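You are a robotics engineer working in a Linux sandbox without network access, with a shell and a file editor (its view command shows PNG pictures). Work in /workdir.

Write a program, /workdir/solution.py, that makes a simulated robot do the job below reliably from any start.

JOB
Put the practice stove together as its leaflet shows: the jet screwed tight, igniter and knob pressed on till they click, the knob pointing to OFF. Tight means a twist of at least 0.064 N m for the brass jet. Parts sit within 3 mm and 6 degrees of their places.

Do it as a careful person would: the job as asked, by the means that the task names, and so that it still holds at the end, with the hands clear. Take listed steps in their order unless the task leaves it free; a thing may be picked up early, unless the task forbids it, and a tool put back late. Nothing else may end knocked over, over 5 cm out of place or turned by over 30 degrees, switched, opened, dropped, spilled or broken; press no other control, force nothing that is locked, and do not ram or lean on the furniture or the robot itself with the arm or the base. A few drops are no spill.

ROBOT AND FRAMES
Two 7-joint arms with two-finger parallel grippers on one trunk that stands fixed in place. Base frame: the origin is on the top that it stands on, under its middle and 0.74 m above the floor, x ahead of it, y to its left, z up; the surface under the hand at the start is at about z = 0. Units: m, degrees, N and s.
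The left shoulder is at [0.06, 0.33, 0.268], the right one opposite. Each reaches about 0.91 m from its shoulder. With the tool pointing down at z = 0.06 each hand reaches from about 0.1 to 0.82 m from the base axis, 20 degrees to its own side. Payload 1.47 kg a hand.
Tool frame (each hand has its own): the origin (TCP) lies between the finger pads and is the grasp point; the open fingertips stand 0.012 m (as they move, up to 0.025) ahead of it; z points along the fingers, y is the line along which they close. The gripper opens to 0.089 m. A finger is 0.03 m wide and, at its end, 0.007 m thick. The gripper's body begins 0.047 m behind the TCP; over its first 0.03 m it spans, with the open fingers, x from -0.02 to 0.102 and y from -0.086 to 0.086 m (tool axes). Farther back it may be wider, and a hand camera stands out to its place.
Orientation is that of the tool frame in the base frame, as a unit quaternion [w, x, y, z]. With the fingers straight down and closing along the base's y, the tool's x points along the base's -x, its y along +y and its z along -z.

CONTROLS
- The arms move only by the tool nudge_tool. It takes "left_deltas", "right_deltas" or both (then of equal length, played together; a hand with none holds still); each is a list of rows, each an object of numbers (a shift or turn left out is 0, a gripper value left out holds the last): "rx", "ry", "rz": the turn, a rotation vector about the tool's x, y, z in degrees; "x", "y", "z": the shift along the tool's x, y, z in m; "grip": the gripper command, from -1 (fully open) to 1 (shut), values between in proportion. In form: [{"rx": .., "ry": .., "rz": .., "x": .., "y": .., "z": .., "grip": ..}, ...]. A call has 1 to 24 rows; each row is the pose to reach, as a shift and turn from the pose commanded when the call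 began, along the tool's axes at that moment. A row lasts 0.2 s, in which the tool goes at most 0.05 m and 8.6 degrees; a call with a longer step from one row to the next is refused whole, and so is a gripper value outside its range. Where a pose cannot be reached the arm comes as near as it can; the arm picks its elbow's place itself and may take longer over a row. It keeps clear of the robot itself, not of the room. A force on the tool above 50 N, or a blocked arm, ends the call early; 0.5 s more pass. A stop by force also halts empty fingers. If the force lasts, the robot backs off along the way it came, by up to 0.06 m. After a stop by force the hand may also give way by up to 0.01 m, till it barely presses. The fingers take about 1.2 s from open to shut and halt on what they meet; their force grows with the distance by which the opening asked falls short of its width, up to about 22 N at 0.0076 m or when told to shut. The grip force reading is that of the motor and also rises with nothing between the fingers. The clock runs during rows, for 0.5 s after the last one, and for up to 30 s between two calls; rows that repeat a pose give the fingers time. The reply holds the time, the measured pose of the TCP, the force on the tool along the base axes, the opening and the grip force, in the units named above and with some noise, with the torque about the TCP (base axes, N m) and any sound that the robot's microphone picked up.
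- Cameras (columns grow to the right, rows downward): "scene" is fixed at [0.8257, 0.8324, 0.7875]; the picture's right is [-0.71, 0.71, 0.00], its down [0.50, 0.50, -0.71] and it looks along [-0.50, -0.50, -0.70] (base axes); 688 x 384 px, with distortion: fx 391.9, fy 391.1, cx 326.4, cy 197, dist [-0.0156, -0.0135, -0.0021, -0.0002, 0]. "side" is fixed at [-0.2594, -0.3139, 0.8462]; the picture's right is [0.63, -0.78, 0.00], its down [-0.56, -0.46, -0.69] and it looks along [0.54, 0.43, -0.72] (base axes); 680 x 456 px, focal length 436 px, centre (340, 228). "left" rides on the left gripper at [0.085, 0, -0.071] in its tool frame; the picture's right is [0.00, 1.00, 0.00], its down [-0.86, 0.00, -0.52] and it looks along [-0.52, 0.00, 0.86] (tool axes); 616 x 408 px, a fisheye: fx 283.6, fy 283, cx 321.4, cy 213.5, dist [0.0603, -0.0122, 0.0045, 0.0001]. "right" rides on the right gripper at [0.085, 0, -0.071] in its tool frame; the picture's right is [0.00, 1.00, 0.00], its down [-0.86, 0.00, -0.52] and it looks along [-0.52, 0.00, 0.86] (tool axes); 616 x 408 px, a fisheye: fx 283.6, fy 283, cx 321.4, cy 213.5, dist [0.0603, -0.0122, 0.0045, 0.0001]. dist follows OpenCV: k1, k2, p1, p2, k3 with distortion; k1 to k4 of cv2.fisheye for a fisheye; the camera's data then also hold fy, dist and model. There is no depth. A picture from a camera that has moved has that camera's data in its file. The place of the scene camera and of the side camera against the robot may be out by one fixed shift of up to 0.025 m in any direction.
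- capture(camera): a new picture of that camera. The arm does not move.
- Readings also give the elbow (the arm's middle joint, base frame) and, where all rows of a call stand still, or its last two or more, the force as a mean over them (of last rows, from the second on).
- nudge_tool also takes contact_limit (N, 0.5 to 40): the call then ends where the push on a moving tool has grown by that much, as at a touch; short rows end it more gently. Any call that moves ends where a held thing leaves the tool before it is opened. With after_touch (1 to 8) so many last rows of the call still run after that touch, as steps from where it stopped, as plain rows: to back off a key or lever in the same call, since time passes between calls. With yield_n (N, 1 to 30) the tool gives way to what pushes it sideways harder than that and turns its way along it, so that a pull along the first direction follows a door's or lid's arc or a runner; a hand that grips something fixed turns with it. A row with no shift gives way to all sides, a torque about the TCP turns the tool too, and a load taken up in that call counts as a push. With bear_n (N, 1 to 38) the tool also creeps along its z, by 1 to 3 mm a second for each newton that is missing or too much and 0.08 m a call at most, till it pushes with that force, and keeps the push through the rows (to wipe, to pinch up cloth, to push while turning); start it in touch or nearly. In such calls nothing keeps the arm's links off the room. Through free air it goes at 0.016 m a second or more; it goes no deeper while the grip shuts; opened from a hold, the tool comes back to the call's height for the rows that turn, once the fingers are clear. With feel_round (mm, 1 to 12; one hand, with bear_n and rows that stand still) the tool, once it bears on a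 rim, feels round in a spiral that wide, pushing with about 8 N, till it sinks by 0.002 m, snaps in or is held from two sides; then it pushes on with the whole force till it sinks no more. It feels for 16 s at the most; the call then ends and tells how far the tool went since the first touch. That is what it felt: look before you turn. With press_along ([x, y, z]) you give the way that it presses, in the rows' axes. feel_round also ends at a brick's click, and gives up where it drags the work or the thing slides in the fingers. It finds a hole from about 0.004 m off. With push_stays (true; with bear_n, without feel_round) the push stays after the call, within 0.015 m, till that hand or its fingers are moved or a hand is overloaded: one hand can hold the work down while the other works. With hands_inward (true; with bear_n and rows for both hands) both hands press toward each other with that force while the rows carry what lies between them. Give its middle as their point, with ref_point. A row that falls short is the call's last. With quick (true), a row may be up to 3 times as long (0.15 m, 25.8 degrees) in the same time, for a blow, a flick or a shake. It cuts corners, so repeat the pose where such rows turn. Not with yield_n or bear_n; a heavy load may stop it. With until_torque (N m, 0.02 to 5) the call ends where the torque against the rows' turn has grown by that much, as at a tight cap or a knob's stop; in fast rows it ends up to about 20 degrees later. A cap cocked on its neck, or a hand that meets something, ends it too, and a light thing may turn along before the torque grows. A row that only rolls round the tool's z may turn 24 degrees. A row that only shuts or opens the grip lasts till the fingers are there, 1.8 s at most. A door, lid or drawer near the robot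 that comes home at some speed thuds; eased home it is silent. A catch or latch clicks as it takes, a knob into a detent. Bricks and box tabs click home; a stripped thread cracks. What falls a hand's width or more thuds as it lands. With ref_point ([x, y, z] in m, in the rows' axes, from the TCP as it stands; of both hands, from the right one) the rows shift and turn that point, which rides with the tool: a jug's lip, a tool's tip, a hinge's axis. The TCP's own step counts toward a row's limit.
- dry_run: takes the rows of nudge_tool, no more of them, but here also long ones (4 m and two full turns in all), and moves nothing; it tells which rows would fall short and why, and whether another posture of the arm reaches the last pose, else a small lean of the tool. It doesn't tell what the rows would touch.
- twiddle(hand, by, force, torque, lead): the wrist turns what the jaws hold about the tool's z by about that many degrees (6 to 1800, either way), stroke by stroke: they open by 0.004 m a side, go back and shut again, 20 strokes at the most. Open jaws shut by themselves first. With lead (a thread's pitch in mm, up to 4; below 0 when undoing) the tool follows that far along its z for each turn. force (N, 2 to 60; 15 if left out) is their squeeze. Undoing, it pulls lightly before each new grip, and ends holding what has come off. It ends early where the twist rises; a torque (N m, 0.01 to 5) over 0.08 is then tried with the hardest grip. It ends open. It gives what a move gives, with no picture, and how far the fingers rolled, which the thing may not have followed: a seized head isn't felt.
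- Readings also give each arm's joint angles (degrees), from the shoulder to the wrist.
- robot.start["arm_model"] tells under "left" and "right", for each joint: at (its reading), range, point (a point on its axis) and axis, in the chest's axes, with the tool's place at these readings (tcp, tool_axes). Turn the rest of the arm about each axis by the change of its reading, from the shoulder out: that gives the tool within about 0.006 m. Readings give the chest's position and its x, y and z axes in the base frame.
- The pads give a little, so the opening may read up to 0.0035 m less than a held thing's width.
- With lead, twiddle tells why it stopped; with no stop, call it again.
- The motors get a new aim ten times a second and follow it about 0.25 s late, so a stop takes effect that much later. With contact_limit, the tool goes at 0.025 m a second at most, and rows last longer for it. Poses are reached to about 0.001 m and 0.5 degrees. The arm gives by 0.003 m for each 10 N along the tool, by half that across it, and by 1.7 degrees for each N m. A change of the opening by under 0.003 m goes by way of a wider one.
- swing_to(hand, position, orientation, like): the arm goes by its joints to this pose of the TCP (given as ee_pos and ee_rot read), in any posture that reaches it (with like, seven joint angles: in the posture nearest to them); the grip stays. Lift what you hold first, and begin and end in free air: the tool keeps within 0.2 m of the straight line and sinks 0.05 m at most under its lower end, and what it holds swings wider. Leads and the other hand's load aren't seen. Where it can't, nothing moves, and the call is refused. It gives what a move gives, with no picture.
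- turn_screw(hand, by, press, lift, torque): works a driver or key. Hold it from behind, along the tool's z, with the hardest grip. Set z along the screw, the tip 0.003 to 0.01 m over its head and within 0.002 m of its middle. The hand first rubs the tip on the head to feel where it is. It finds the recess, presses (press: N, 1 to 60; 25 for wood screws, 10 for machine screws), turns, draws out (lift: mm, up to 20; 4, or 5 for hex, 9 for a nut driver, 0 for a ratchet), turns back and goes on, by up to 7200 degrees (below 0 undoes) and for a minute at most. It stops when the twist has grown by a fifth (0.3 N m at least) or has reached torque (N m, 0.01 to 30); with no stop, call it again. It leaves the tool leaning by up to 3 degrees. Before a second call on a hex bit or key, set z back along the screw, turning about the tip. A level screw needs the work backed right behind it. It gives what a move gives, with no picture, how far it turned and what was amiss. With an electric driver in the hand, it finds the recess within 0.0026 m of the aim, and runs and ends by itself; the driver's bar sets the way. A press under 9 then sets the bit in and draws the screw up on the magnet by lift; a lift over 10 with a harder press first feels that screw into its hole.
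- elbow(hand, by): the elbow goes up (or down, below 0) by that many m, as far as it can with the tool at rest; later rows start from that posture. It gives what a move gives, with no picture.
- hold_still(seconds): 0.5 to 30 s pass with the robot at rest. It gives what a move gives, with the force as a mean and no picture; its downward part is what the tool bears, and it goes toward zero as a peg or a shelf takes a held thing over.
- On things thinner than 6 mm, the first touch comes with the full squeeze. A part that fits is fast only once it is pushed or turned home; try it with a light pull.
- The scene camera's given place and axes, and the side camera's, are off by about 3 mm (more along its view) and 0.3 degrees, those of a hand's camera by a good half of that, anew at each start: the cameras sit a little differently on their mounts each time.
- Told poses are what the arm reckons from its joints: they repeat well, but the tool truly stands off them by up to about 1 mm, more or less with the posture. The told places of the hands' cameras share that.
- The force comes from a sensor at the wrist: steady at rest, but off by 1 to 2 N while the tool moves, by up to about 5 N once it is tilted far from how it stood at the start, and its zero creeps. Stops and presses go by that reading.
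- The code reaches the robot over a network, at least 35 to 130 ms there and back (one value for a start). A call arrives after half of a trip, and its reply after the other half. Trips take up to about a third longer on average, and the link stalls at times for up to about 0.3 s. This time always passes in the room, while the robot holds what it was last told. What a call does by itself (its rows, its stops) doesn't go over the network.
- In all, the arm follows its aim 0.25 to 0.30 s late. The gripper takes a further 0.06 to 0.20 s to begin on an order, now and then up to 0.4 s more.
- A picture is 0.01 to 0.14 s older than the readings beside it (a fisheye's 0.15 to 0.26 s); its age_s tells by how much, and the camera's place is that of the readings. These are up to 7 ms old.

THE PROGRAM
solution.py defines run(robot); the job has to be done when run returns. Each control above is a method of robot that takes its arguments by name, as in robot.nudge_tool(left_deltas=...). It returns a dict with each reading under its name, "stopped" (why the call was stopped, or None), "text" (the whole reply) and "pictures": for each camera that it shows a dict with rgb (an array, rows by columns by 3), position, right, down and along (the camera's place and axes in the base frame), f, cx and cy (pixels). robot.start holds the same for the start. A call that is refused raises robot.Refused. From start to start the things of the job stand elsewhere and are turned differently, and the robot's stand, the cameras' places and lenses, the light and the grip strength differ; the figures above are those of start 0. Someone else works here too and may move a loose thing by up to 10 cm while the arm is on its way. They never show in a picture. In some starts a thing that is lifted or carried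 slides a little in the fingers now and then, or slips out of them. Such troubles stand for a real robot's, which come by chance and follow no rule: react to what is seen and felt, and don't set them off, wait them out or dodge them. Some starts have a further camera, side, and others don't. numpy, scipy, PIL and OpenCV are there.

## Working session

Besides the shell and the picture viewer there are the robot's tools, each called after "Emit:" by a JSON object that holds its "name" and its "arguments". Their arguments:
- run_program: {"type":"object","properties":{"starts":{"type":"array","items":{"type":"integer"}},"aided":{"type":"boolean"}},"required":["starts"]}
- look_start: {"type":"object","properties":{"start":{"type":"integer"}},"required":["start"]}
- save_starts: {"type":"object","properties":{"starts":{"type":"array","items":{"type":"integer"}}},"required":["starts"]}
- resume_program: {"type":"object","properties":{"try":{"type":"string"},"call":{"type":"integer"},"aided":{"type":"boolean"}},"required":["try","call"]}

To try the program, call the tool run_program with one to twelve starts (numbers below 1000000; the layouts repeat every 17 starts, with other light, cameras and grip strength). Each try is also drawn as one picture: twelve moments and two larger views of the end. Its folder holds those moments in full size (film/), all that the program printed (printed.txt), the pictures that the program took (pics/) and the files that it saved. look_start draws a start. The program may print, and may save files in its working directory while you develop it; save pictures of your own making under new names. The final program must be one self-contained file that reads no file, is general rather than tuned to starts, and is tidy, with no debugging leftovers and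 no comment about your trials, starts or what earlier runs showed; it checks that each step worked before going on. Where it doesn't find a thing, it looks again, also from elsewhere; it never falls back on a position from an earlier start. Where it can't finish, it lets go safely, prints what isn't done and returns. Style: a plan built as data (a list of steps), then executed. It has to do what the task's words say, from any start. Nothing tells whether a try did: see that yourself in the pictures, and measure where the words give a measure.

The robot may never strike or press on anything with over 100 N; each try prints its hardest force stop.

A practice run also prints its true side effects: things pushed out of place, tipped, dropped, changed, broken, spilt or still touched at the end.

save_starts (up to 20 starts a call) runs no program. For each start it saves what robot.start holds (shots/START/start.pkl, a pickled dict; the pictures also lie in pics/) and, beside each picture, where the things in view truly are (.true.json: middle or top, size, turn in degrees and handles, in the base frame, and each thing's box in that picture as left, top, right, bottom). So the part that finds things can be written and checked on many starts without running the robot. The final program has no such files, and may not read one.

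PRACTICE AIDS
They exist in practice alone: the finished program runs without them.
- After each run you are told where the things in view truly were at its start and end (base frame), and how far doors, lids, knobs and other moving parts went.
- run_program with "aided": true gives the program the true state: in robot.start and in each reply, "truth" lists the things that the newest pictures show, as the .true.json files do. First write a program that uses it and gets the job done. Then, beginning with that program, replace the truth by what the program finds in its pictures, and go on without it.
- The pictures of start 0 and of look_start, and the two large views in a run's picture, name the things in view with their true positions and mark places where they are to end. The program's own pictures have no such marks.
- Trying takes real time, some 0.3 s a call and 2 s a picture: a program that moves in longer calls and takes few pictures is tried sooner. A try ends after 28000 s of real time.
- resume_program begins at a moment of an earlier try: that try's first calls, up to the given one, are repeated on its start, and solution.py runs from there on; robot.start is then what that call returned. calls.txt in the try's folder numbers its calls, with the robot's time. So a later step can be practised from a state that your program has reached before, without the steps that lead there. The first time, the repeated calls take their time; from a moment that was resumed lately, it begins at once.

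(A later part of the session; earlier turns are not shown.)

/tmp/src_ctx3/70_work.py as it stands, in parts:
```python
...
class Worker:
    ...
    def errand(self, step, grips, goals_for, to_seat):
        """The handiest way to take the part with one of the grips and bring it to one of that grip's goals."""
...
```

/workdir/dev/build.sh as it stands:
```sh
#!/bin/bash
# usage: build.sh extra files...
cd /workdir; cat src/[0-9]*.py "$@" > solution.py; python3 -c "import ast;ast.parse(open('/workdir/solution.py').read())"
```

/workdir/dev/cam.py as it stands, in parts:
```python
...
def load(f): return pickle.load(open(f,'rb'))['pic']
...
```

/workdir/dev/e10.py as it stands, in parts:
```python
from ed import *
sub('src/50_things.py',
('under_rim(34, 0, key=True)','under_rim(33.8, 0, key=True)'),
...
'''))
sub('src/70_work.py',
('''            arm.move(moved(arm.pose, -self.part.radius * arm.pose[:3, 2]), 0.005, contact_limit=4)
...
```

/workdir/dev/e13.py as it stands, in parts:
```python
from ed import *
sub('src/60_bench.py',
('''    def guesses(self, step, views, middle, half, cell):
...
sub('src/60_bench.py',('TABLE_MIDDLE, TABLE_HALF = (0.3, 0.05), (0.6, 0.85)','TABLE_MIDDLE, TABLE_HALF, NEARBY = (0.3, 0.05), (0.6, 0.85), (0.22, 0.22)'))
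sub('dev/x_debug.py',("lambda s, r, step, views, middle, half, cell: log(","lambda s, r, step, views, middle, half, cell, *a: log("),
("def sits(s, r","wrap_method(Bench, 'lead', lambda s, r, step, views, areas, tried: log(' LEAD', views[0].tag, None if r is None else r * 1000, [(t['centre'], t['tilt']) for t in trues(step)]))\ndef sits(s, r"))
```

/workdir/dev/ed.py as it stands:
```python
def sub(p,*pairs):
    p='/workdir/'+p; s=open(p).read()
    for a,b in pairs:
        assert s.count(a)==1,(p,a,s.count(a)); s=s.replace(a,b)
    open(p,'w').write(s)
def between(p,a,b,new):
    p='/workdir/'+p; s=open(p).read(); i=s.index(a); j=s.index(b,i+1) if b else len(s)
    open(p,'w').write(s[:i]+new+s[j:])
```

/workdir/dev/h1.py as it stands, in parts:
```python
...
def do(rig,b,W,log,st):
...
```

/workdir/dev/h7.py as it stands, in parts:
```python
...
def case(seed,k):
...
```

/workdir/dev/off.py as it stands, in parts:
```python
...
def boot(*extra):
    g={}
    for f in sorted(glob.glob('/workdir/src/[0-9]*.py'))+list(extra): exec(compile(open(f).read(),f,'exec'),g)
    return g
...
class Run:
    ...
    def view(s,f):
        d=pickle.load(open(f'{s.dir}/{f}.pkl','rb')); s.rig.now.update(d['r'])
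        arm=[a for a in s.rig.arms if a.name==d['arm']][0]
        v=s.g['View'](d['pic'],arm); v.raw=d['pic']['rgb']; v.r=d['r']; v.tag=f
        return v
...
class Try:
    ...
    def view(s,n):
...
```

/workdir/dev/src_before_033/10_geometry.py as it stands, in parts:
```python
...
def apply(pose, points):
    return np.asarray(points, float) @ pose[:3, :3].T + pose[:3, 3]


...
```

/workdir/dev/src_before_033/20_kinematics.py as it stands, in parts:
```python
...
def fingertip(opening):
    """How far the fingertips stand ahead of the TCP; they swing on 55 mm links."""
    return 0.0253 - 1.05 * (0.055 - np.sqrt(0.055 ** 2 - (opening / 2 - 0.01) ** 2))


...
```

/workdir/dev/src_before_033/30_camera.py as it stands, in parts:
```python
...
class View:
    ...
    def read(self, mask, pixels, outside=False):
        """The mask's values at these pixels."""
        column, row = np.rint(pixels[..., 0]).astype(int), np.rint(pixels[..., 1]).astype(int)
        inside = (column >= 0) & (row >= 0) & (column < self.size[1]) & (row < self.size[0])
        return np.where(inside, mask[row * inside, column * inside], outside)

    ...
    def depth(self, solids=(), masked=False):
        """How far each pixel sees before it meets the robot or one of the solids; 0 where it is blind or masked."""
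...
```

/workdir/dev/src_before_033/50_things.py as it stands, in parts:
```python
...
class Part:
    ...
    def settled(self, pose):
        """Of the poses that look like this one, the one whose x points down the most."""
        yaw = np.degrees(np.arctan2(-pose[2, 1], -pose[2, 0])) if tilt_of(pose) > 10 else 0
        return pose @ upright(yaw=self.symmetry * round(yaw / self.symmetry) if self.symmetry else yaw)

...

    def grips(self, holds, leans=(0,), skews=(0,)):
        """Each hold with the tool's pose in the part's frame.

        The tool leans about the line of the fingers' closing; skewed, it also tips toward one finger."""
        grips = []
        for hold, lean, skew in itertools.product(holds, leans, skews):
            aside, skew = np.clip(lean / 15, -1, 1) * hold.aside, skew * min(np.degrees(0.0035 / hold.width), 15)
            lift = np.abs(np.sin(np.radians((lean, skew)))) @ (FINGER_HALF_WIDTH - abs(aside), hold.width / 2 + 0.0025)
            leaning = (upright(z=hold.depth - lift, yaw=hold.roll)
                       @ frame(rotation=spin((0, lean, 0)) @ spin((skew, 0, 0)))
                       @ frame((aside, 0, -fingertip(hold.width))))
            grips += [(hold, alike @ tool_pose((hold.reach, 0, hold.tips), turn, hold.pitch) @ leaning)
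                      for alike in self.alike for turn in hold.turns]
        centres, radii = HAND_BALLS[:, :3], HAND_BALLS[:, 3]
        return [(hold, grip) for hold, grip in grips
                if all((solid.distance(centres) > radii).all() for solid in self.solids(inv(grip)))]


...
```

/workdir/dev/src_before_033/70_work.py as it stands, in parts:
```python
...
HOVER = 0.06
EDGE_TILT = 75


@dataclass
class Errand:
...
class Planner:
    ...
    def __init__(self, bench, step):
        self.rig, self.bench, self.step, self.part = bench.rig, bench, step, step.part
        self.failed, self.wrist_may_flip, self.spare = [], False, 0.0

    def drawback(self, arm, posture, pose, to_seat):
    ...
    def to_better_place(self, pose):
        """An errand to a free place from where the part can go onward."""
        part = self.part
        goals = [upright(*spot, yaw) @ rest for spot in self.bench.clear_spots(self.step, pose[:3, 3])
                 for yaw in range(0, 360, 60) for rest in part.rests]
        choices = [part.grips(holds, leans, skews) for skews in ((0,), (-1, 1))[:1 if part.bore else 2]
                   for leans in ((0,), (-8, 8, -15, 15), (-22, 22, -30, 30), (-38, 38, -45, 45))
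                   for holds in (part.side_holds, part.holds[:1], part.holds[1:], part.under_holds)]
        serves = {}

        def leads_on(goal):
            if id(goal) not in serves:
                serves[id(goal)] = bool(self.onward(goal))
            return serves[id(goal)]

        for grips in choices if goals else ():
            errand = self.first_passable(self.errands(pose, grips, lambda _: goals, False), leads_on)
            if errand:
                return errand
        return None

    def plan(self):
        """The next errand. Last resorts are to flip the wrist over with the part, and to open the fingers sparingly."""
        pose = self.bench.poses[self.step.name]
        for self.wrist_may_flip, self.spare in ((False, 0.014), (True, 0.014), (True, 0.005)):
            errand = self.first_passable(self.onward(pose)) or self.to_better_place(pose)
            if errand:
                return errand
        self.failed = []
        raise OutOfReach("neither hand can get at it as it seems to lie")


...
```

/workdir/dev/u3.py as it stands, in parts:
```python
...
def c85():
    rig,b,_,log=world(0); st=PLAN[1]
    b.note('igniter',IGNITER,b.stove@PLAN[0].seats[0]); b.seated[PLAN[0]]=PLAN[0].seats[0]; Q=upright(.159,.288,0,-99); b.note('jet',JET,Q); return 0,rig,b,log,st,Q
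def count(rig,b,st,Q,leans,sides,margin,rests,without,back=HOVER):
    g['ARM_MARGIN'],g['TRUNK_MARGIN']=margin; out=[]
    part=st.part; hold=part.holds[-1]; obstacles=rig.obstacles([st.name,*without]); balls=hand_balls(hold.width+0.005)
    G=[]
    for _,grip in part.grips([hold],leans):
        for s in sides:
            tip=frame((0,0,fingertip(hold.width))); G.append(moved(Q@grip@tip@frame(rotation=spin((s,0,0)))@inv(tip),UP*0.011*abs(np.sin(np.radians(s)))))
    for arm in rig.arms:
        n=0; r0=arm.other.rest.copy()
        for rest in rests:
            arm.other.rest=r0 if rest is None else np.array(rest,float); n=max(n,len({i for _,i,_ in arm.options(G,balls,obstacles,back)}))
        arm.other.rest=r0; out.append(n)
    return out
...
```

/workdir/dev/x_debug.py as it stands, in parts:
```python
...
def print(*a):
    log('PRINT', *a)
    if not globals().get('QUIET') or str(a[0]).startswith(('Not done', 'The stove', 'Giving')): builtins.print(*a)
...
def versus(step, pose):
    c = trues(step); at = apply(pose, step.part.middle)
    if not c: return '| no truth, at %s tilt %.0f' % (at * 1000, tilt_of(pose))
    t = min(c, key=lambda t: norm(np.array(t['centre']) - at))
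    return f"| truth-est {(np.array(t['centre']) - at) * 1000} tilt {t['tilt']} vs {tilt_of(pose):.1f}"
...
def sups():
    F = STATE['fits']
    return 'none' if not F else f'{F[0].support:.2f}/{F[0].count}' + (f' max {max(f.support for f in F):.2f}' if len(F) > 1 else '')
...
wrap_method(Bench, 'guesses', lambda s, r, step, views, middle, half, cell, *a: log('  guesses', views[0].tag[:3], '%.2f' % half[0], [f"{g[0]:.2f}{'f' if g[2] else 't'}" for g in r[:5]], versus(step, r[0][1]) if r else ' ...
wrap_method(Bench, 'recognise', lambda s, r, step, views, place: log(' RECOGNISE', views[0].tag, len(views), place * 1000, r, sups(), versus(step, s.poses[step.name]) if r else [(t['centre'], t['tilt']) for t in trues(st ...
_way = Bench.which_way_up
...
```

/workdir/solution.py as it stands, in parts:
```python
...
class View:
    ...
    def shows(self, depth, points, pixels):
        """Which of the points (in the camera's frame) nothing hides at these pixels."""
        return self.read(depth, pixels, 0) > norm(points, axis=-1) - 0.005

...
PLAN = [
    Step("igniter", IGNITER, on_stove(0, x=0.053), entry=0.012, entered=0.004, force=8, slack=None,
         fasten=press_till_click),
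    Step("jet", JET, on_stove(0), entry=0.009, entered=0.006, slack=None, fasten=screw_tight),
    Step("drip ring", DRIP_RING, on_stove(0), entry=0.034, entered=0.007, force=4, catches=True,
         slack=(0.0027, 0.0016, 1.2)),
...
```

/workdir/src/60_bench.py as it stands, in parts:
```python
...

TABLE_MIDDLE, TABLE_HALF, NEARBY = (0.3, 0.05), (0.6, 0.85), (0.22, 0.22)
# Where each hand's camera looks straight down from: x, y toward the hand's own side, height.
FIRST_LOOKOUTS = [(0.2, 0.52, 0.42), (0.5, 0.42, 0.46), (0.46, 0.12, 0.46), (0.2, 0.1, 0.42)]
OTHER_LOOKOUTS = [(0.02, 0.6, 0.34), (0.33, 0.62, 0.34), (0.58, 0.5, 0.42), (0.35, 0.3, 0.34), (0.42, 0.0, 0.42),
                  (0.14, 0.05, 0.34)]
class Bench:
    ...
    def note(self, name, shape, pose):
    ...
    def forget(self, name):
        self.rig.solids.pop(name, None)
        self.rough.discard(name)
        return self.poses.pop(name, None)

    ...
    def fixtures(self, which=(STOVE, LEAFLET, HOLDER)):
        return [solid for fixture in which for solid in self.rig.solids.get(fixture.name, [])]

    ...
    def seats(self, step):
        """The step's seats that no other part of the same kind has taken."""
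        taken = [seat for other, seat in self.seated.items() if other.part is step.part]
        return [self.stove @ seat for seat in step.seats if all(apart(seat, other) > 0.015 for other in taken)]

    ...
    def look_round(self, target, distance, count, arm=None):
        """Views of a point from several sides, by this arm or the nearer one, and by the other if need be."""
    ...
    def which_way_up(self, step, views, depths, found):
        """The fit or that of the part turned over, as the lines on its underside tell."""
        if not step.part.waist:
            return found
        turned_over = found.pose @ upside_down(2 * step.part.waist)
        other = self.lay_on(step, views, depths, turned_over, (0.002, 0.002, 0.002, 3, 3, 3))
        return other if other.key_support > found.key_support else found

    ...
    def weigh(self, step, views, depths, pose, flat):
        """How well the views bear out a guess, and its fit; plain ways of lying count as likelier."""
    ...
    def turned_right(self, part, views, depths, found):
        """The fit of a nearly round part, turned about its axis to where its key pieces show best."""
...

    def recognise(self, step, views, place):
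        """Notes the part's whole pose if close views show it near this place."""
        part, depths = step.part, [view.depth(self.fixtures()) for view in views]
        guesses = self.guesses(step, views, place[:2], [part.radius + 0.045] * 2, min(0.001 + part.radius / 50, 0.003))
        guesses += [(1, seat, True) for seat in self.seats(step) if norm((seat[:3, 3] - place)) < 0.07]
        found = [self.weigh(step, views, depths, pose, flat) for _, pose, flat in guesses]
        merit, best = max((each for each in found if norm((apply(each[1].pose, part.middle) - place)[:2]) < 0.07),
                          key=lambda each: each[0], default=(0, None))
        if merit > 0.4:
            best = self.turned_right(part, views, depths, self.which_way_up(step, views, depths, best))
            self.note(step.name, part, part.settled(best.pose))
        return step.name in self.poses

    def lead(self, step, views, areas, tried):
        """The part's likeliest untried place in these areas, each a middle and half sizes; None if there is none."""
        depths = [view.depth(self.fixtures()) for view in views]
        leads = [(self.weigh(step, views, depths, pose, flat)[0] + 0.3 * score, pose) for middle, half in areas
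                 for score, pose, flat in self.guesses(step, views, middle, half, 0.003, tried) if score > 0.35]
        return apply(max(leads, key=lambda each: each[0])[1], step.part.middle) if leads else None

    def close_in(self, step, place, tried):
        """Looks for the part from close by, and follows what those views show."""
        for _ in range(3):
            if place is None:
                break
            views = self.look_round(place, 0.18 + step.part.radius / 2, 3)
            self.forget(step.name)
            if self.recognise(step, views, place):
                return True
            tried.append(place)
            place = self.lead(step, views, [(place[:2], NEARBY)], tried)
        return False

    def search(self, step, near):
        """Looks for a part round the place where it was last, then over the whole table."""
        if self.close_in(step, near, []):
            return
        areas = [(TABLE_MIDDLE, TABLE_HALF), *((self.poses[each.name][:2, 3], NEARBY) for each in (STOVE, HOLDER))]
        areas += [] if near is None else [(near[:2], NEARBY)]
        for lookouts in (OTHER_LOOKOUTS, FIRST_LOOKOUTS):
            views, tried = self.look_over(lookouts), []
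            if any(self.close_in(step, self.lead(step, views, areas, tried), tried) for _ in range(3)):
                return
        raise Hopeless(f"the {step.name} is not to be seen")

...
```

```bash
cd /workdir; cat runs/029_start85/printed.txt | head -20; wc -l runs/029_start85/calls.txt; grep -n capture runs/029_start85/calls.txt | sed -n 12,34p | cut -c1-120; cd dev; python3 - <<'E'
from ed import *
sub('src/50_things.py',
("""skew * min(np.degrees(0.0035 / hold.width), 15)""","""skew * min(np.degrees(0.007 / hold.width), 25)"""))
sub('src/70_work.py',
("""for skews in ((0,), (-1, 1))[:1 if part.bore else 2]""","""for skews in ((0,), (-0.6, 0.6), (-1, 1))[:1 if part.bore else 3]"""))
between('src/60_bench.py','    def recognise(self','    def lead(self','''    def recognise(self, step, views, place):
        """How well close views show the part near this place, and its whole pose there."""
        part, depths = step.part, [view.depth(self.fixtures()) for view in views]
        guesses = self.guesses(step, views, place[:2], [part.radius + 0.045] * 2, min(0.001 + part.radius / 50, 0.003))
        guesses += [(1, seat, True) for seat in self.seats(step) if norm((seat[:3, 3] - place)) < 0.07]
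        found = [self.weigh(step, views, depths, pose, flat) for _, pose, flat in guesses]
        merit, best = max((each for each in found if norm((apply(each[1].pose, part.middle) - place)[:2]) < 0.07),
                          key=lambda each: each[0], default=(0, None))
        if merit < LEAST_MERIT:
            return 0, None
        best = self.turned_right(part, views, depths, self.which_way_up(step, views, depths, best))
        return merit, part.settled(best.pose)

''')
between('src/60_bench.py','    def close_in(self','    def search(self','''    def close_in(self, step, place, tried):
        """Looks for the part from close by and follows what those views show; notes the best match, if there is one."""
        merit, pose = 0, None
        for _ in range(3):
            if place is None:
                break
            views = self.look_round(place, 0.18 + step.part.radius / 2, 3)
            self.forget(step.name)
            merit, pose = max((merit, pose), self.recognise(step, views, place), key=lambda each: each[0])
            if merit > PLAIN_MERIT:
                break
            tried.append(place)
            place = self.lead(step, views, [(place[:2], NEARBY)], tried)
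        if merit:
            self.note(step.name, step.part, pose)
        return merit > 0

''')
sub('src/60_bench.py',
("""TABLE_MIDDLE, TABLE_HALF, NEARBY = (0.3, 0.05), (0.6, 0.85), (0.22, 0.22)
""","""TABLE_MIDDLE, TABLE_HALF, NEARBY = (0.3, 0.05), (0.6, 0.85), (0.22, 0.22)
# A match of a part with the pictures counts from the first merit on, and ends the search from the second.
LEAST_MERIT, PLAIN_MERIT = 0.4, 0.55
"""))
sub('dev/x_debug.py',
("""place * 1000, r, sups(), versus(step, s.poses[step.name]) if r else""","""place * 1000, '%.2f' % r[0], bool(r[0]), sups(), versus(step, r[1]) if r[0] else"""))
E
export OMP_NUM_THREADS=1; timeout 400 python3 - <<'E'
import sys
sys.argv=['x']
from h7 import *
src=open('u3.py').read(); exec(src[src.index('def c85'):src.index('def count')])
for c in (c85(),case(2,54)):
    s,rig,b,log,st,Q=c
    t0=time.time()
    try: print(do(rig,b,None,log,st))
    except Trouble as e: print('**',e)
    print(time.time()-t0)
E
```

```text
jet: it is not where it was
jet: the fingers did not close on it
jet: neither hand can get at it as it seems to lie
jet: neither hand can get at it as it seems to lie
jet: the fingers did not close on it
jet: neither hand can get at it as it seems to lie
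jet: neither hand can get at it as it seems to lie
jet: neither hand can get at it as it seems to lie
jet: neither hand can get at it as it seems to lie
jet: neither hand can get at it as it seems to lie
jet: neither hand can get at it as it seems to lie
jet: neither hand can get at it as it seems to lie
jet: neither hand can get at it as it seems to lie
jet: neither hand can get at it as it seems to lie
jet: neither hand can get at it as it seems to lie
jet: neither hand can get at it as it seems to lie
jet: neither hand can get at it as it seems to lie
jet: neither hand can get at it as it seems to lie
jet: neither hand can get at it as it seems to lie
jet: neither hand can get at it as it seems to lie
798 runs/029_start85/calls.txt
50:50 69.3 s capture
57:57 81.1 s capture
60:60 85.1 s capture
63:63 91.1 s capture
66:66 93.5 s capture
71:71 112.2 s capture
75:75 118.7 s capture
80:80 124.2 s capture
88:88 133.2 s capture
106:106 162.4 s capture
113:113 176.5 s capture
118:118 182.8 s capture
122:122 192.1 s capture
127:127 199.2 s capture
131:131 207.0 s capture
138:138 215.9 s capture
145:145 224.7 s capture
156:156 249.5 s capture
169:169 268.7 s capture
176:176 277.8 s capture
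183:183 286.6 s capture
185:185 294.8 s capture
192:192 303.9 s capture
lF[lean 25 from [159. 288.]]21/6 l5/4 
11.650238990783691
r[lean 26 from [86. 36.]]22/9 r5/6 
15.020008325576782
```

```bash
cd /workdir; sed -n 100,160p runs/029_start85/calls.txt | cut -c1-80 | awk '{printf "%s | ", $0} END{print ""}'; python3 - <<'E'
import json,glob
for f in sorted(glob.glob('/workdir/runs/029_start85/pics/*.json'))[20:36]:
    d=json.load(open(f)); print(f.split('/')[-1], [round(x,3) for x in d['position']])
E
printf '\n\nQUIET = True\nONLY = ("jet",)\nROUNDS = 10\n' > dev/x_only.py; dev/build.sh dev/x_debug.py dev/x_only.py
```

```text
100 155.0 s swing_to | 101 155.9 s swing_to | 102 157.6 s swing_to | 103 159.2 s swing_to | 104 161.2 s swing_to | 105 162.3 s hold_still | 106 162.4 s capture | 107 167.5 s swing_to | 108 169.8 s swing_to | 109 171.1 s swing_to | 110 172.0 s nudge_tool | 111 175.2 s nudge_tool | 112 176.4 s hold_still | 113 176.5 s capture | 114 178.6 s nudge_tool | 115 180.5 s nudge_tool | 116 181.6 s swing_to | 117 182.7 s hold_still | 118 182.8 s capture | 119 185.6 s swing_to | 120 190.9 s swing_to | 121 192.0 s hold_still | 122 192.1 s capture | 123 194.3 s swing_to | 124 195.9 s swing_to | 125 198.0 s swing_to | 126 199.1 s hold_still | 127 199.2 s capture | 128 204.7 s swing_to | 129 205.8 s swing_to | 130 206.9 s hold_still | 131 207.0 s capture | 132 208.9 s swing_to | 133 210.2 s swing_to | 134 211.4 s swing_to | 135 213.0 s swing_to | 136 214.7 s swing_to | 137 215.8 s hold_still | 138 215.9 s capture | 139 217.7 s swing_to | 140 219.3 s swing_to | 141 220.5 s swing_to | 142 221.8 s swing_to | 143 223.5 s swing_to | 144 224.6 s hold_still | 145 224.7 s capture | 146 232.7 s nudge_tool | 147 235.0 s swing_to | 148 236.9 s swing_to | 149 238.2 s swing_to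 | 150 240.5 s swing_to | 151 242.7 s swing_to | 152 243.6 s nudge_tool | 153 246.8 s nudge_tool | 154 248.3 s nudge_tool | 155 249.4 s hold_still | 156 249.5 s capture | 157 250.5 s nudge_tool | 158 251.8 s nudge_tool | 159 253.0 s nudge_tool | 160 254.1 s nudge_tool | 
087_left.json [0.261, 0.426, 0.163]
092_left.json [0.262, 0.427, 0.102]
098_left.json [0.262, 0.428, 0.163]
107_left.json [0.373, 0.146, 0.219]
129_left.json [0.221, 0.233, 0.181]
137_left.json [0.079, 0.21, 0.098]
143_left.json [0.069, 0.211, 0.166]
148_left.json [0.225, 0.127, 0.166]
153_left.json [0.198, 0.291, 0.166]
158_left.json [0.275, 0.34, 0.221]
166_left.json [0.186, 0.121, 0.29]
173_left.json [0.285, 0.275, 0.221]
186_left.json [0.155, 0.276, 0.141]
200_left.json [0.267, 0.354, 0.218]
208_left.json [0.206, 0.126, 0.286]
215_left.json [0.286, 0.291, 0.218]
```

Emit:
{"name": "resume_program", "arguments": {"try": "029_start85", "call": 145, "aided": true}}

```text
start 85: the program ran to its end; ended at 539 s after 173 calls; force stops 0; side effects: none; picture: runs/034_start85/film.png
truly, at the start (base frame, m): drip ring middle [0.55, 0.65, 0.007], turned -21.0 degrees; burner cup middle [0.24, 0.412, 0.018], turned -177.0 degrees; brass flame ring middle [0.29, 0.647, 0.009], turned 143.0 degrees; flame ring cover middle [0.119, -0.126, 0.006], turned -128.0 degrees; brass crown middle [0.229, -0.073, 0.011], turned -16.0 degrees; crown cap middle [0.268, -0.251, 0.007], turned 71.0 degrees; pan prong middle [0.384, -0.058, 0.044], turned -178.0 degrees; pan prong middle [0.385, -0.108, 0.044], turned -178.0 degrees; pan prong middle [0.387, -0.158, 0.044], turned -178.0 degrees; pan prong middle [0.389, -0.208, 0.044], turned -178.0 degrees; brass jet middle [0.165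, 0.201, 0.008], turned -98.0 degrees; spark igniter middle [0.221, 0.5, 0.017], turned 177.0 degrees; stove knob middle [0.115, 0.215, 0.014], turned 119.0 degrees; stove leaflet middle [0.577, 0.271, 0.133], turned -89.0 degrees; practice stove middle [0.32, 0.174, 0.047], turned -90.0 degrees; prong holder middle [0.38, -0.134, 0.018], turned -88.0 degrees
truly, at the end (base frame, m): drip ring middle [0.55, 0.65, 0.007], turned -21.0 degrees; burner cup middle [0.24, 0.412, 0.018], turned -177.0 degrees; brass flame ring middle [0.29, 0.647, 0.009], turned 143.0 degrees; flame ring cover middle [0.119, -0.126, 0.006], turned -128.0 degrees; brass crown middle [0.229, -0.073, 0.011], turned -16.0 degrees; crown cap middle [0.268, -0.251, 0.007], turned 71.0 degrees; pan prong middle [0.384, -0.058, 0.044], turned -178.0 degrees; pan prong middle [0.385, -0.108, 0.044], turned -178.0 degrees; pan prong middle [0.387, -0.158, 0.044], turned -178.0 degrees; pan prong middle [0.389, -0.208, 0.044], turned -178.0 degrees; brass jet middle [0.158, 0.297, 0.008], turned -86.0 degrees; spark igniter middle [0.373, 0.23, 0.087], turned 150.0 degrees; stove knob middle [0.115, 0.215, 0.014], turned 119.0 degrees; practice stove middle [0.32, 0.174, 0.047], turned -90.0 degrees; stove leaflet middle [0.577, 0.271, 0.133], turned -89.0 degrees
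Giving up: the jet could not be put in place
Not done: igniter, jet, drip ring, burner cup, flame ring, flame ring cover, crown, crown cap, pan prong 1, pan prong 2, pan prong 3, pan prong 4, knob
```

```bash
cd /workdir; cut -c1-230 runs/034_start85/log.txt
```

```text
[38 269s] fixture stove True 0.70/427 [320.3 229.9]
[38 269s] fixture leaflet True 0.45/1163 [481.2 269.6]
[38 269s] fixture prong holder True 0.73/1002 [ 380.  -133.5]
[54 298s] calibrated right [ 1.  -0.5  1.4] [320.  229.3] -0.15
[70 323s] calibrated left [-0.9 -0.9 -0.3] [319.7 229.8] 0.10
[70 323s] fixture leaflet True 0.44/1177 [480.2 269.9]
[70 323s] fixture prong holder True 0.82/1006 [ 379.3 -134.5]
[70 323s] survey misses []
[70 323s] ===== igniter real 243
[70 323s] ===== jet real 243
[70 323s]  plan left spot [180. 550.   0.] from [159. 286.   0.] q [  62.   -2.    0.  157.  165.  -48. -105.] [ -30.   12.    0.  141.  148.  -44. -124.] lean 25 w 15 reach 0 tool tilt 25 goal tilt 0
[79 357s]  refine 017_jet_pick True 0.82/60 max 0.88 | truth-est [0.5 0.4 0. ] tilt 0 vs 0.0
[79 357s]  plan left spot [180. 550.   0.] from [159.5 287.6   0. ] q [  61.   -2.    0.  157.  165.  -48. -105.] [ -22.    2.    0.  155.  134.  -36. -131.] lean 25 w 14 reach 0 tool tilt 25 goal tilt 0
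[82 370s]     nudge_tool {'contact_limit': 4} stopped in row 3 (left hand): the force on the tool changed by as much as was asked; the c []
[84 371s]  refine 018_jet_pick True 0.00/0 max 0.00 | no truth, at [159.5 287.6   8. ] tilt 0
[87 375s]     nudge_tool {} stopped in row 4 (left hand): the held thing left the tool; the commanded pose is now the  []
[87 375s]   DROP at [160.  276.8  47.8] open 0.0 stopped in row 4 (left hand): the held thing left the tool; 
[87 375s] PRINT jet: it slipped out of the fingers
[106 399s]   guesses 019 0.06 ['1.00t', '1.00t', '1.00t', '1.00t', '1.00t'] | truth-est [-2.6  0.9 -4.5] tilt 0 vs 21.3
[106 399s]  RECOGNISE 019_jet_close_in 3 [159.6 288.6  15.4] 0.79 True 0.68/144 max 0.79 | truth-est [ 0.1 -0.3  0. ] tilt 0 vs 0.0
[106 399s]  plan left spot [300. 520.   0.] from [158.9 293.3   0. ] q [  60.   -3.    0.  158.  164.  -48. -105.] [  -8.   12.    0.  140.  138.  -39. -137.] lean 25 w 15 reach 0 tool tilt 25 goal tilt 0
[117 427s]     nudge_tool {'contact_limit': 4} stopped in row 3 (left hand): the force on the tool changed by as much as was asked; the c []
[119 428s]  refine 022_jet_pick True 0.00/0 max 0.00 | no truth, at [158.9 293.3   8. ] tilt 0
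[122 432s]     nudge_tool {} stopped in row 3 (left hand): the held thing left the tool; the commanded pose is now the  []
[122 432s]   DROP at [159.2 282.3  43.3] open 0.0 stopped in row 3 (left hand): the held thing left the tool; 
[122 432s] PRINT jet: it slipped out of the fingers
[139 453s]   guesses 023 0.06 ['1.00t', '1.00t', '1.00t', '1.00t', '1.00t'] | truth-est [-3.3 -0.1 -4.4] tilt 0 vs 26.9
[139 453s]  RECOGNISE 023_jet_close_in 3 [158.8 294.2  13.3] 0.88 True 0.81/144 max 0.83 | truth-est [0.3 0.3 0. ] tilt 0 vs 0.0
[139 453s]  plan left spot [180. 550.   0.] from [158.7 291.7   0. ] q [  60.   -2.    0.  158.  165.  -48. -105.] [ -22.    2.    0.  155.  134.  -36. -131.] lean 25 w 14 reach 0 tool tilt 25 goal tilt 0
[149 480s]     nudge_tool {'contact_limit': 4} stopped in row 3 (left hand): the force on the tool changed by as much as was asked; the c []
[151 481s]  refine 026_jet_pick True 0.00/0 max 0.00 | no truth, at [158.7 291.7   8. ] tilt 0
[154 484s]     nudge_tool {} stopped in row 3 (left hand): the held thing left the tool; the commanded pose is now the  []
[154 484s]   DROP at [157.6 281.   45. ] open 0.0 stopped in row 3 (left hand): the held thing left the tool; 
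[154 484s] PRINT jet: it slipped out of the fingers
[171 506s]   guesses 027 0.06 ['1.00t', '1.00t', '1.00t', '1.00t', '1.00t'] | truth-est [-4.6 -0.6 -4.4] tilt 0 vs 20.9
[171 506s]  RECOGNISE 027_jet_close_in 3 [157.8 292.7  14.1] 0.86 True 0.78/143 max 0.82 | truth-est [-0.1 -0.3  0. ] tilt 0 vs 0.0
[171 506s] PRINT jet: neither hand can get at it as it seems to lie
[171 506s] ===== jet real 452
[171 506s] PRINT Giving up: the jet could not be put in place
[173 539s] PRINT Not done: igniter, jet, drip ring, burner cup, flame ring, flame ring cover, crown, crown cap, pan prong 1, pan prong 2, pan prong 3, pan prong 4, knob
[173 539s] end, real 471 cpu 91 MB 388
```

```bash
cd /workdir/dev; export OMP_NUM_THREADS=1; cat > w3.py <<'E'
from off import *
g=boot(); globals().update(g); np.set_printoptions(precision=1,suppress=True,linewidth=200)
t=Try(g,'034_start85'); ims=[]
for n in (17,18,22,26):
    v=t.view(n); ims.append(cv2.convertScaleAbs(np.ascontiguousarray(v.raw[:,:,::-1]),alpha=1.3))
    tip=fingertip(v.opening); print(n,'open',v.opening*1000,'tips',apply(v.tool,[(0,s*v.opening/2,tip) for s in (1,-1)])*1000,'outer',apply(v.tool,[(0,s*(v.opening/2+.007),tip) for s in (1,-1)])[:,2]*1000,'jet',v.poses['jet'][:3,3]*1000,v.r['left_force'])
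cv2.imwrite('/workdir/v/a.png',np.vstack([np.hstack(ims[:2]),np.hstack(ims[2:])]))
E
python3 w3.py
```

```text
17 open 28.8 tips [[159.2 272.5  61.1]
 [159.1 298.7  73.2]] outer [58.1 76.2] jet [159. 286.   0.] [0.2, 0.3, -0.2]
18 open 28.8 tips [[159.7 273.2   2.3]
 [159.  299.3  14.5]] outer [-0.7 17.4] jet [159.5 287.6   0. ] [0.2, 0.5, 0.4]
22 open 28.8 tips [[159.  278.9   2.3]
 [158.3 305.   14.6]] outer [-0.6 17.5] jet [158.9 293.3   0. ] [0.2, 0.2, -0.1]
26 open 27.7 tips [[159.8 279.1   2.2]
 [158.4 304.1  13.9]] outer [-0.7 16.9] jet [158.7 291.7   0. ] [0.3, 0.4, 0.1]
```

View /workdir/v/a.png

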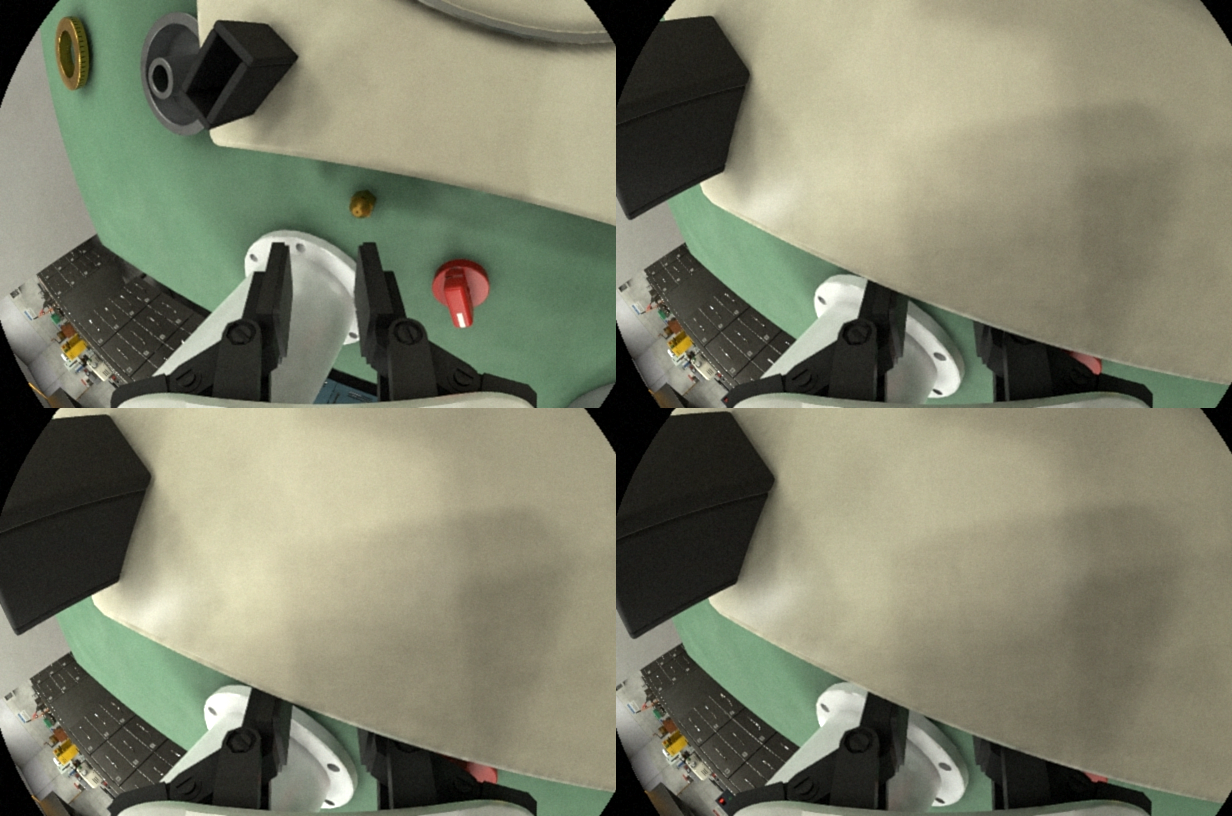

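```bash
cd /workdir/dev; python3 - <<'E'
from ed import *
sub('src/50_things.py',
("""    def grips(self, holds, leans=(0,), skews=(0,)):""","""    def grips(self, holds, leans=(0,), most_skew=0):"""),
("""        for hold, lean, skew in itertools.product(holds, leans, skews):
            aside, skew = np.clip(lean / 15, -1, 1) * hold.aside, skew * min(np.degrees(0.007 / hold.width), 25)
""","""        for hold, lean, side in itertools.product(holds, leans, (-1, 1) if most_skew else (0,)):
            aside, skew = np.clip(lean / 15, -1, 1) * hold.aside, side * min(np.degrees(0.006 / hold.width), most_skew)
"""))
sub('src/70_work.py',
("""        choices = [part.grips(holds, leans, skews) for skews in ((0,), (-0.6, 0.6), (-1, 1))[:1 if part.bore else 3]
""","""        choices = [part.grips(holds, leans, self.skew)
"""),
("""        self.failed, self.wrist_may_flip, self.spare = [], False, 0.0
""","""        self.failed, (self.wrist_may_flip, self.spare, self.skew) = [], RESORTS[0]
"""),
('''        """The next errand. Last resorts are to flip the wrist over with the part, and to open the fingers sparingly."""
''','''        """The next errand, by the first resort that offers one."""
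'''),
("""        for self.wrist_may_flip, self.spare in ((False, 0.014), (True, 0.014), (True, 0.005)):
""","""        for self.wrist_may_flip, self.spare, self.skew in RESORTS[:3 if self.part.bore else None]:
"""),
("""EDGE_TILT = 75
""","""EDGE_TILT = 75
# Whether the wrist may flip over with the part, how much wider than the part the fingers open, and the tool's skew.
RESORTS = [(False, 0.014, 0), (True, 0.014, 0), (True, 0.005, 0), *((True, 0.005, skew) for skew in (12, 19, 26))]
"""))
E
export OMP_NUM_THREADS=1; cat > w4.py <<'E'
import sys
from h7 import *
src=open('u3.py').read(); exec(src[src.index('def c85'):src.index('def count')])
for c in (c85(),case(2,54)):
    s,rig,b,log,st,Q=c
    t0=time.time()
    try: print(do(rig,b,None,log,st))
    except Trouble as e: print('**',e)
    print(time.time()-t0)
E
timeout 400 python3 w4.py; cd ..; dev/build.sh dev/x_debug.py dev/x_only.py
```

```text
lF[lean 19 from [159. 288.]]30/10 l3/7 
17.524322032928467
lF[lean 27 from [86. 36.]]37/12 l5/7 
12.813990831375122
```

Emit:
{"name": "resume_program", "arguments": {"try": "029_start85", "call": 145, "aided": true}}

```text
start 85: the program ran to its end; ended at 545 s after 157 calls; force stops 0; side effects: none; picture: runs/035_start85/film.png
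truly, at the start (base frame, m): drip ring middle [0.55, 0.65, 0.007], turned -21.0 degrees; burner cup middle [0.24, 0.412, 0.018], turned -177.0 degrees; brass flame ring middle [0.29, 0.647, 0.009], turned 143.0 degrees; flame ring cover middle [0.119, -0.126, 0.006], turned -128.0 degrees; brass crown middle [0.229, -0.073, 0.011], turned -16.0 degrees; crown cap middle [0.268, -0.251, 0.007], turned 71.0 degrees; pan prong middle [0.384, -0.058, 0.044], turned -178.0 degrees; pan prong middle [0.385, -0.108, 0.044], turned -178.0 degrees; pan prong middle [0.387, -0.158, 0.044], turned -178.0 degrees; pan prong middle [0.389, -0.208, 0.044], turned -178.0 degrees; brass jet middle [0.165, 0.201, 0.008], turned -98.0 degrees; spark igniter middle [0.221, 0.5, 0.017], turned 177.0 degrees; stove knob middle [0.115, 0.215, 0.014], turned 119.0 degrees; stove leaflet middle [0.577, 0.271, 0.133], turned -89.0 degrees; practice stove middle [0.32, 0.174, 0.047], turned -90.0 degrees; prong holder middle [0.38, -0.134, 0.018], turned -88.0 degrees
truly, at the end (base frame, m): drip ring middle [0.55, 0.65, 0.007], turned -21.0 degrees; burner cup middle [0.24, 0.412, 0.018], turned -177.0 degrees; brass flame ring middle [0.29, 0.647, 0.009], turned 143.0 degrees; flame ring cover middle [0.119, -0.126, 0.006], turned -128.0 degrees; brass crown middle [0.229, -0.073, 0.011], turned -16.0 degrees; crown cap middle [0.268, -0.251, 0.007], turned 71.0 degrees; pan prong middle [0.384, -0.058, 0.044], turned -178.0 degrees; pan prong middle [0.385, -0.108, 0.044], turned -178.0 degrees; pan prong middle [0.387, -0.158, 0.044], turned -178.0 degrees; pan prong middle [0.389, -0.208, 0.044], turned -178.0 degrees; brass jet middle [0.32, 0.23, 0.078], turned 0.0 degrees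; spark igniter middle [0.373, 0.23, 0.087], turned 150.0 degrees; stove knob middle [0.115, 0.215, 0.014], turned 119.0 degrees; practice stove middle [0.32, 0.174, 0.047], turned -90.0 degrees; stove leaflet middle [0.577, 0.271, 0.133], turned -89.0 degrees
Not done: igniter, drip ring, burner cup, flame ring, flame ring cover, crown, crown cap, pan prong 1, pan prong 2, pan prong 3, pan prong 4, knob
```

```bash
cd /workdir; cut -c1-230 runs/035_start85/log.txt | tail -n +9
```

```text
[70 321s] ===== igniter real 132
[70 321s] ===== jet real 132
[70 321s]  plan left spot [300. 520.   0.] from [159. 286.   0.] q [ 80. -12.   0. 165. -20.  78. 160.] [ 20.  47. -55. 110.  15.  93. 136.] lean 53 w 15 reach 0 tool tilt 53 goal tilt 0
[75 350s]  refine 017_jet_pick True 0.74/39 max 0.74 | truth-est [0.8 0.8 0. ] tilt 0 vs 0.0
[75 350s]  plan left spot [180. 550.   0.] from [159.2 287.2   0. ] q [  58.   -9.    0.  161.  165.  -45. -111.] [-61.  -9.   0. 154.  -0.  55.  89.] lean 19 w 14 reach 0 tool tilt 19 goal tilt 0
[88 377s]  refine 018_jet_pick True 0.00/0 max 0.00 | truth-est [0.8 0.8 0. ] tilt 0 vs 0.0
[93 383s]  grip 019_jet_pick 0.51/39 max 0.51 open 14.0 moved [0.4 0.2 0.9] [ 0. -0.  0.] | truth-est [0.5 0.1 0.7] tilt 6 vs 0.1
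[107 401s]  grip 020_jet_bring 0.57/42 max 0.57 open 14.0 moved [0.4 0.4 0. ] [ 0.   1.2 -0. ] | truth-est [ 0.1 -0.   0.3] tilt 6 vs 1.1
[110 406s]     nudge_tool {'contact_limit': 3} stopped in row 8 (left hand): the force on the tool changed by as much as was asked; the c []
[123 424s]   guesses 021 0.06 ['1.00t', '1.00t', '1.00t', '1.00t', '1.00t'] | truth-est [ 0.7 -0.6 -4. ] tilt 0 vs 41.7
[123 424s]  RECOGNISE 021_jet_close_in 3 [180. 550.   8.] 0.80 True 0.46/171 max 0.77 | truth-est [ 0.5 -0.8  0. ] tilt 0 vs 0.0
[123 424s]  plan left seat from [179.5 549.8  -0. ] q [-61. -31.   0. 171.  -0.  40. -27.] [ 21. -32.   0. 161.  -0.  51.  -9.] lean 0 w 14 reach 0 tool tilt 0 goal tilt 0
[129 435s]  refine 024_jet_pick True 0.85/75 max 0.85 | truth-est [ 0.5 -0.9  0. ] tilt 0 vs 0.0
[134 441s]  grip 025_jet_pick 0.95/44 max 0.98 open 14.0 moved [-0.  -0.3  0.3] [-0.  -0.2 -0. ] | truth-est [-0.  -0.2  0.4] tilt 0 vs 0.2
[143 451s]  grip 026_jet_bring 0.93/45 max 0.93 open 14.0 moved [-0.3  0.4 -0.3] [ 0.  -0.2 -0. ] | truth-est [ 0.5 -0.2 -0.4] tilt 0 vs 0.7
[143 451s]  stove 1.00/131 [319.5 229.8] -0.00
[147 457s]     nudge_tool {'contact_limit': 3} stopped in row 8 (left hand): the force on the tool changed by as much as was asked; the c []
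[147 457s]  insert True [ 0.2 -0.   3.2]
[152 502s]     twiddle {}  ['fingers rolled: 720.0']
[153 538s]     twiddle {} the twist at the wrist rose to the torque asked for ['fingers rolled: 319.0']
[155 541s] ===== drip ring real 336
[155 541s] ===== burner cup real 336
[155 541s] ===== flame ring real 336
[155 541s] ===== flame ring cover real 336
[155 541s] ===== crown real 336
[155 541s] ===== crown cap real 336
[155 541s] ===== pan prong 1 real 336
[155 541s] ===== pan prong 2 real 336
[155 541s] ===== pan prong 3 real 336
[155 541s] ===== pan prong 4 real 336
[155 541s] ===== knob real 336
[157 545s] PRINT Not done: igniter, drip ring, burner cup, flame ring, flame ring cover, crown, crown cap, pan prong 1, pan prong 2, pan prong 3, pan prong 4, knob
[157 545s] end, real 338 cpu 41 MB 389
```

```bash
cd /workdir; dev/build.sh; awk 'length>120{print FILENAME": "FNR": "length}' solution.py; python3 - <<'E'
import ast,re,collections
s=open('/workdir/solution.py').read(); t=ast.parse(s)
names=set()
for n in ast.walk(t):
    if isinstance(n,(ast.FunctionDef,ast.ClassDef)): names.add(n.name)
    if isinstance(n,ast.Name) and isinstance(n.ctx,ast.Store): names.add(n.id)
    if isinstance(n,ast.Attribute) and isinstance(n.ctx,ast.Store): names.add(n.attr)
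    if isinstance(n,ast.arg): names.add(n.arg)
    if isinstance(n,ast.alias): names.add(n.asname or n.name)
c=collections.Counter(re.findall(r'\w+',s))
print([n for n in names if c[n]<2])
# unused locals/args per function
for f in ast.walk(t):
    if isinstance(f,ast.FunctionDef):
        st={n.id for n in ast.walk(f) if isinstance(n,ast.Name) and isinstance(n.ctx,ast.Store)}|{a.arg for a in f.args.args}
        ld={n.id for n in ast.walk(f) if isinstance(n,ast.Name) and isinstance(n.ctx,ast.Load)}
        u=st-ld-{'_','self'}
        if u: print(f.name,u)
E
head -12 solution.py; grep -n -i -E "start [0-9]|trial|debug|todo|earlier run" solution.py; wc -l solution.py; cp -r src dev/src_before_036
```

```text
['run']
import itertools
from dataclasses import dataclass, field, replace

import cv2
import numpy as np
from numpy.linalg import inv, norm
from scipy import ndimage
from scipy.sparse.csgraph import dijkstra
from scipy.spatial import ConvexHull
from scipy.spatial.transform import Rotation

# ---------------------------------------------------------------- geometry
2074 solution.py
```

```bash
cd /workdir; python3 - <<'E'
p='src/00_head.py'; s=open(p).read()
open(p,'w').write('''"""Puts the practice stove together as its leaflet shows.

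The hands' cameras find the things by laying their known shapes on the pictures. Each step of PLAN then takes one
part, measures how it sits in the fingers, brings it into its seat by touch, fastens it if need be, and checks it.
A part that has been moved or has slipped is looked for again and fetched."""
'''+s)
E
dev/build.sh; cp solution.py dev/solution_036.py; head -8 solution.py
```

```text
"""Puts the practice stove together as its leaflet shows.

The hands' cameras find the things by laying their known shapes on the pictures. Each step of PLAN then takes one
part, measures how it sits in the fingers, brings it into its seat by touch, fastens it if need be, and checks it.
A part that has been moved or has slipped is looked for again and fetched."""
import itertools
from dataclasses import dataclass, field, replace
```

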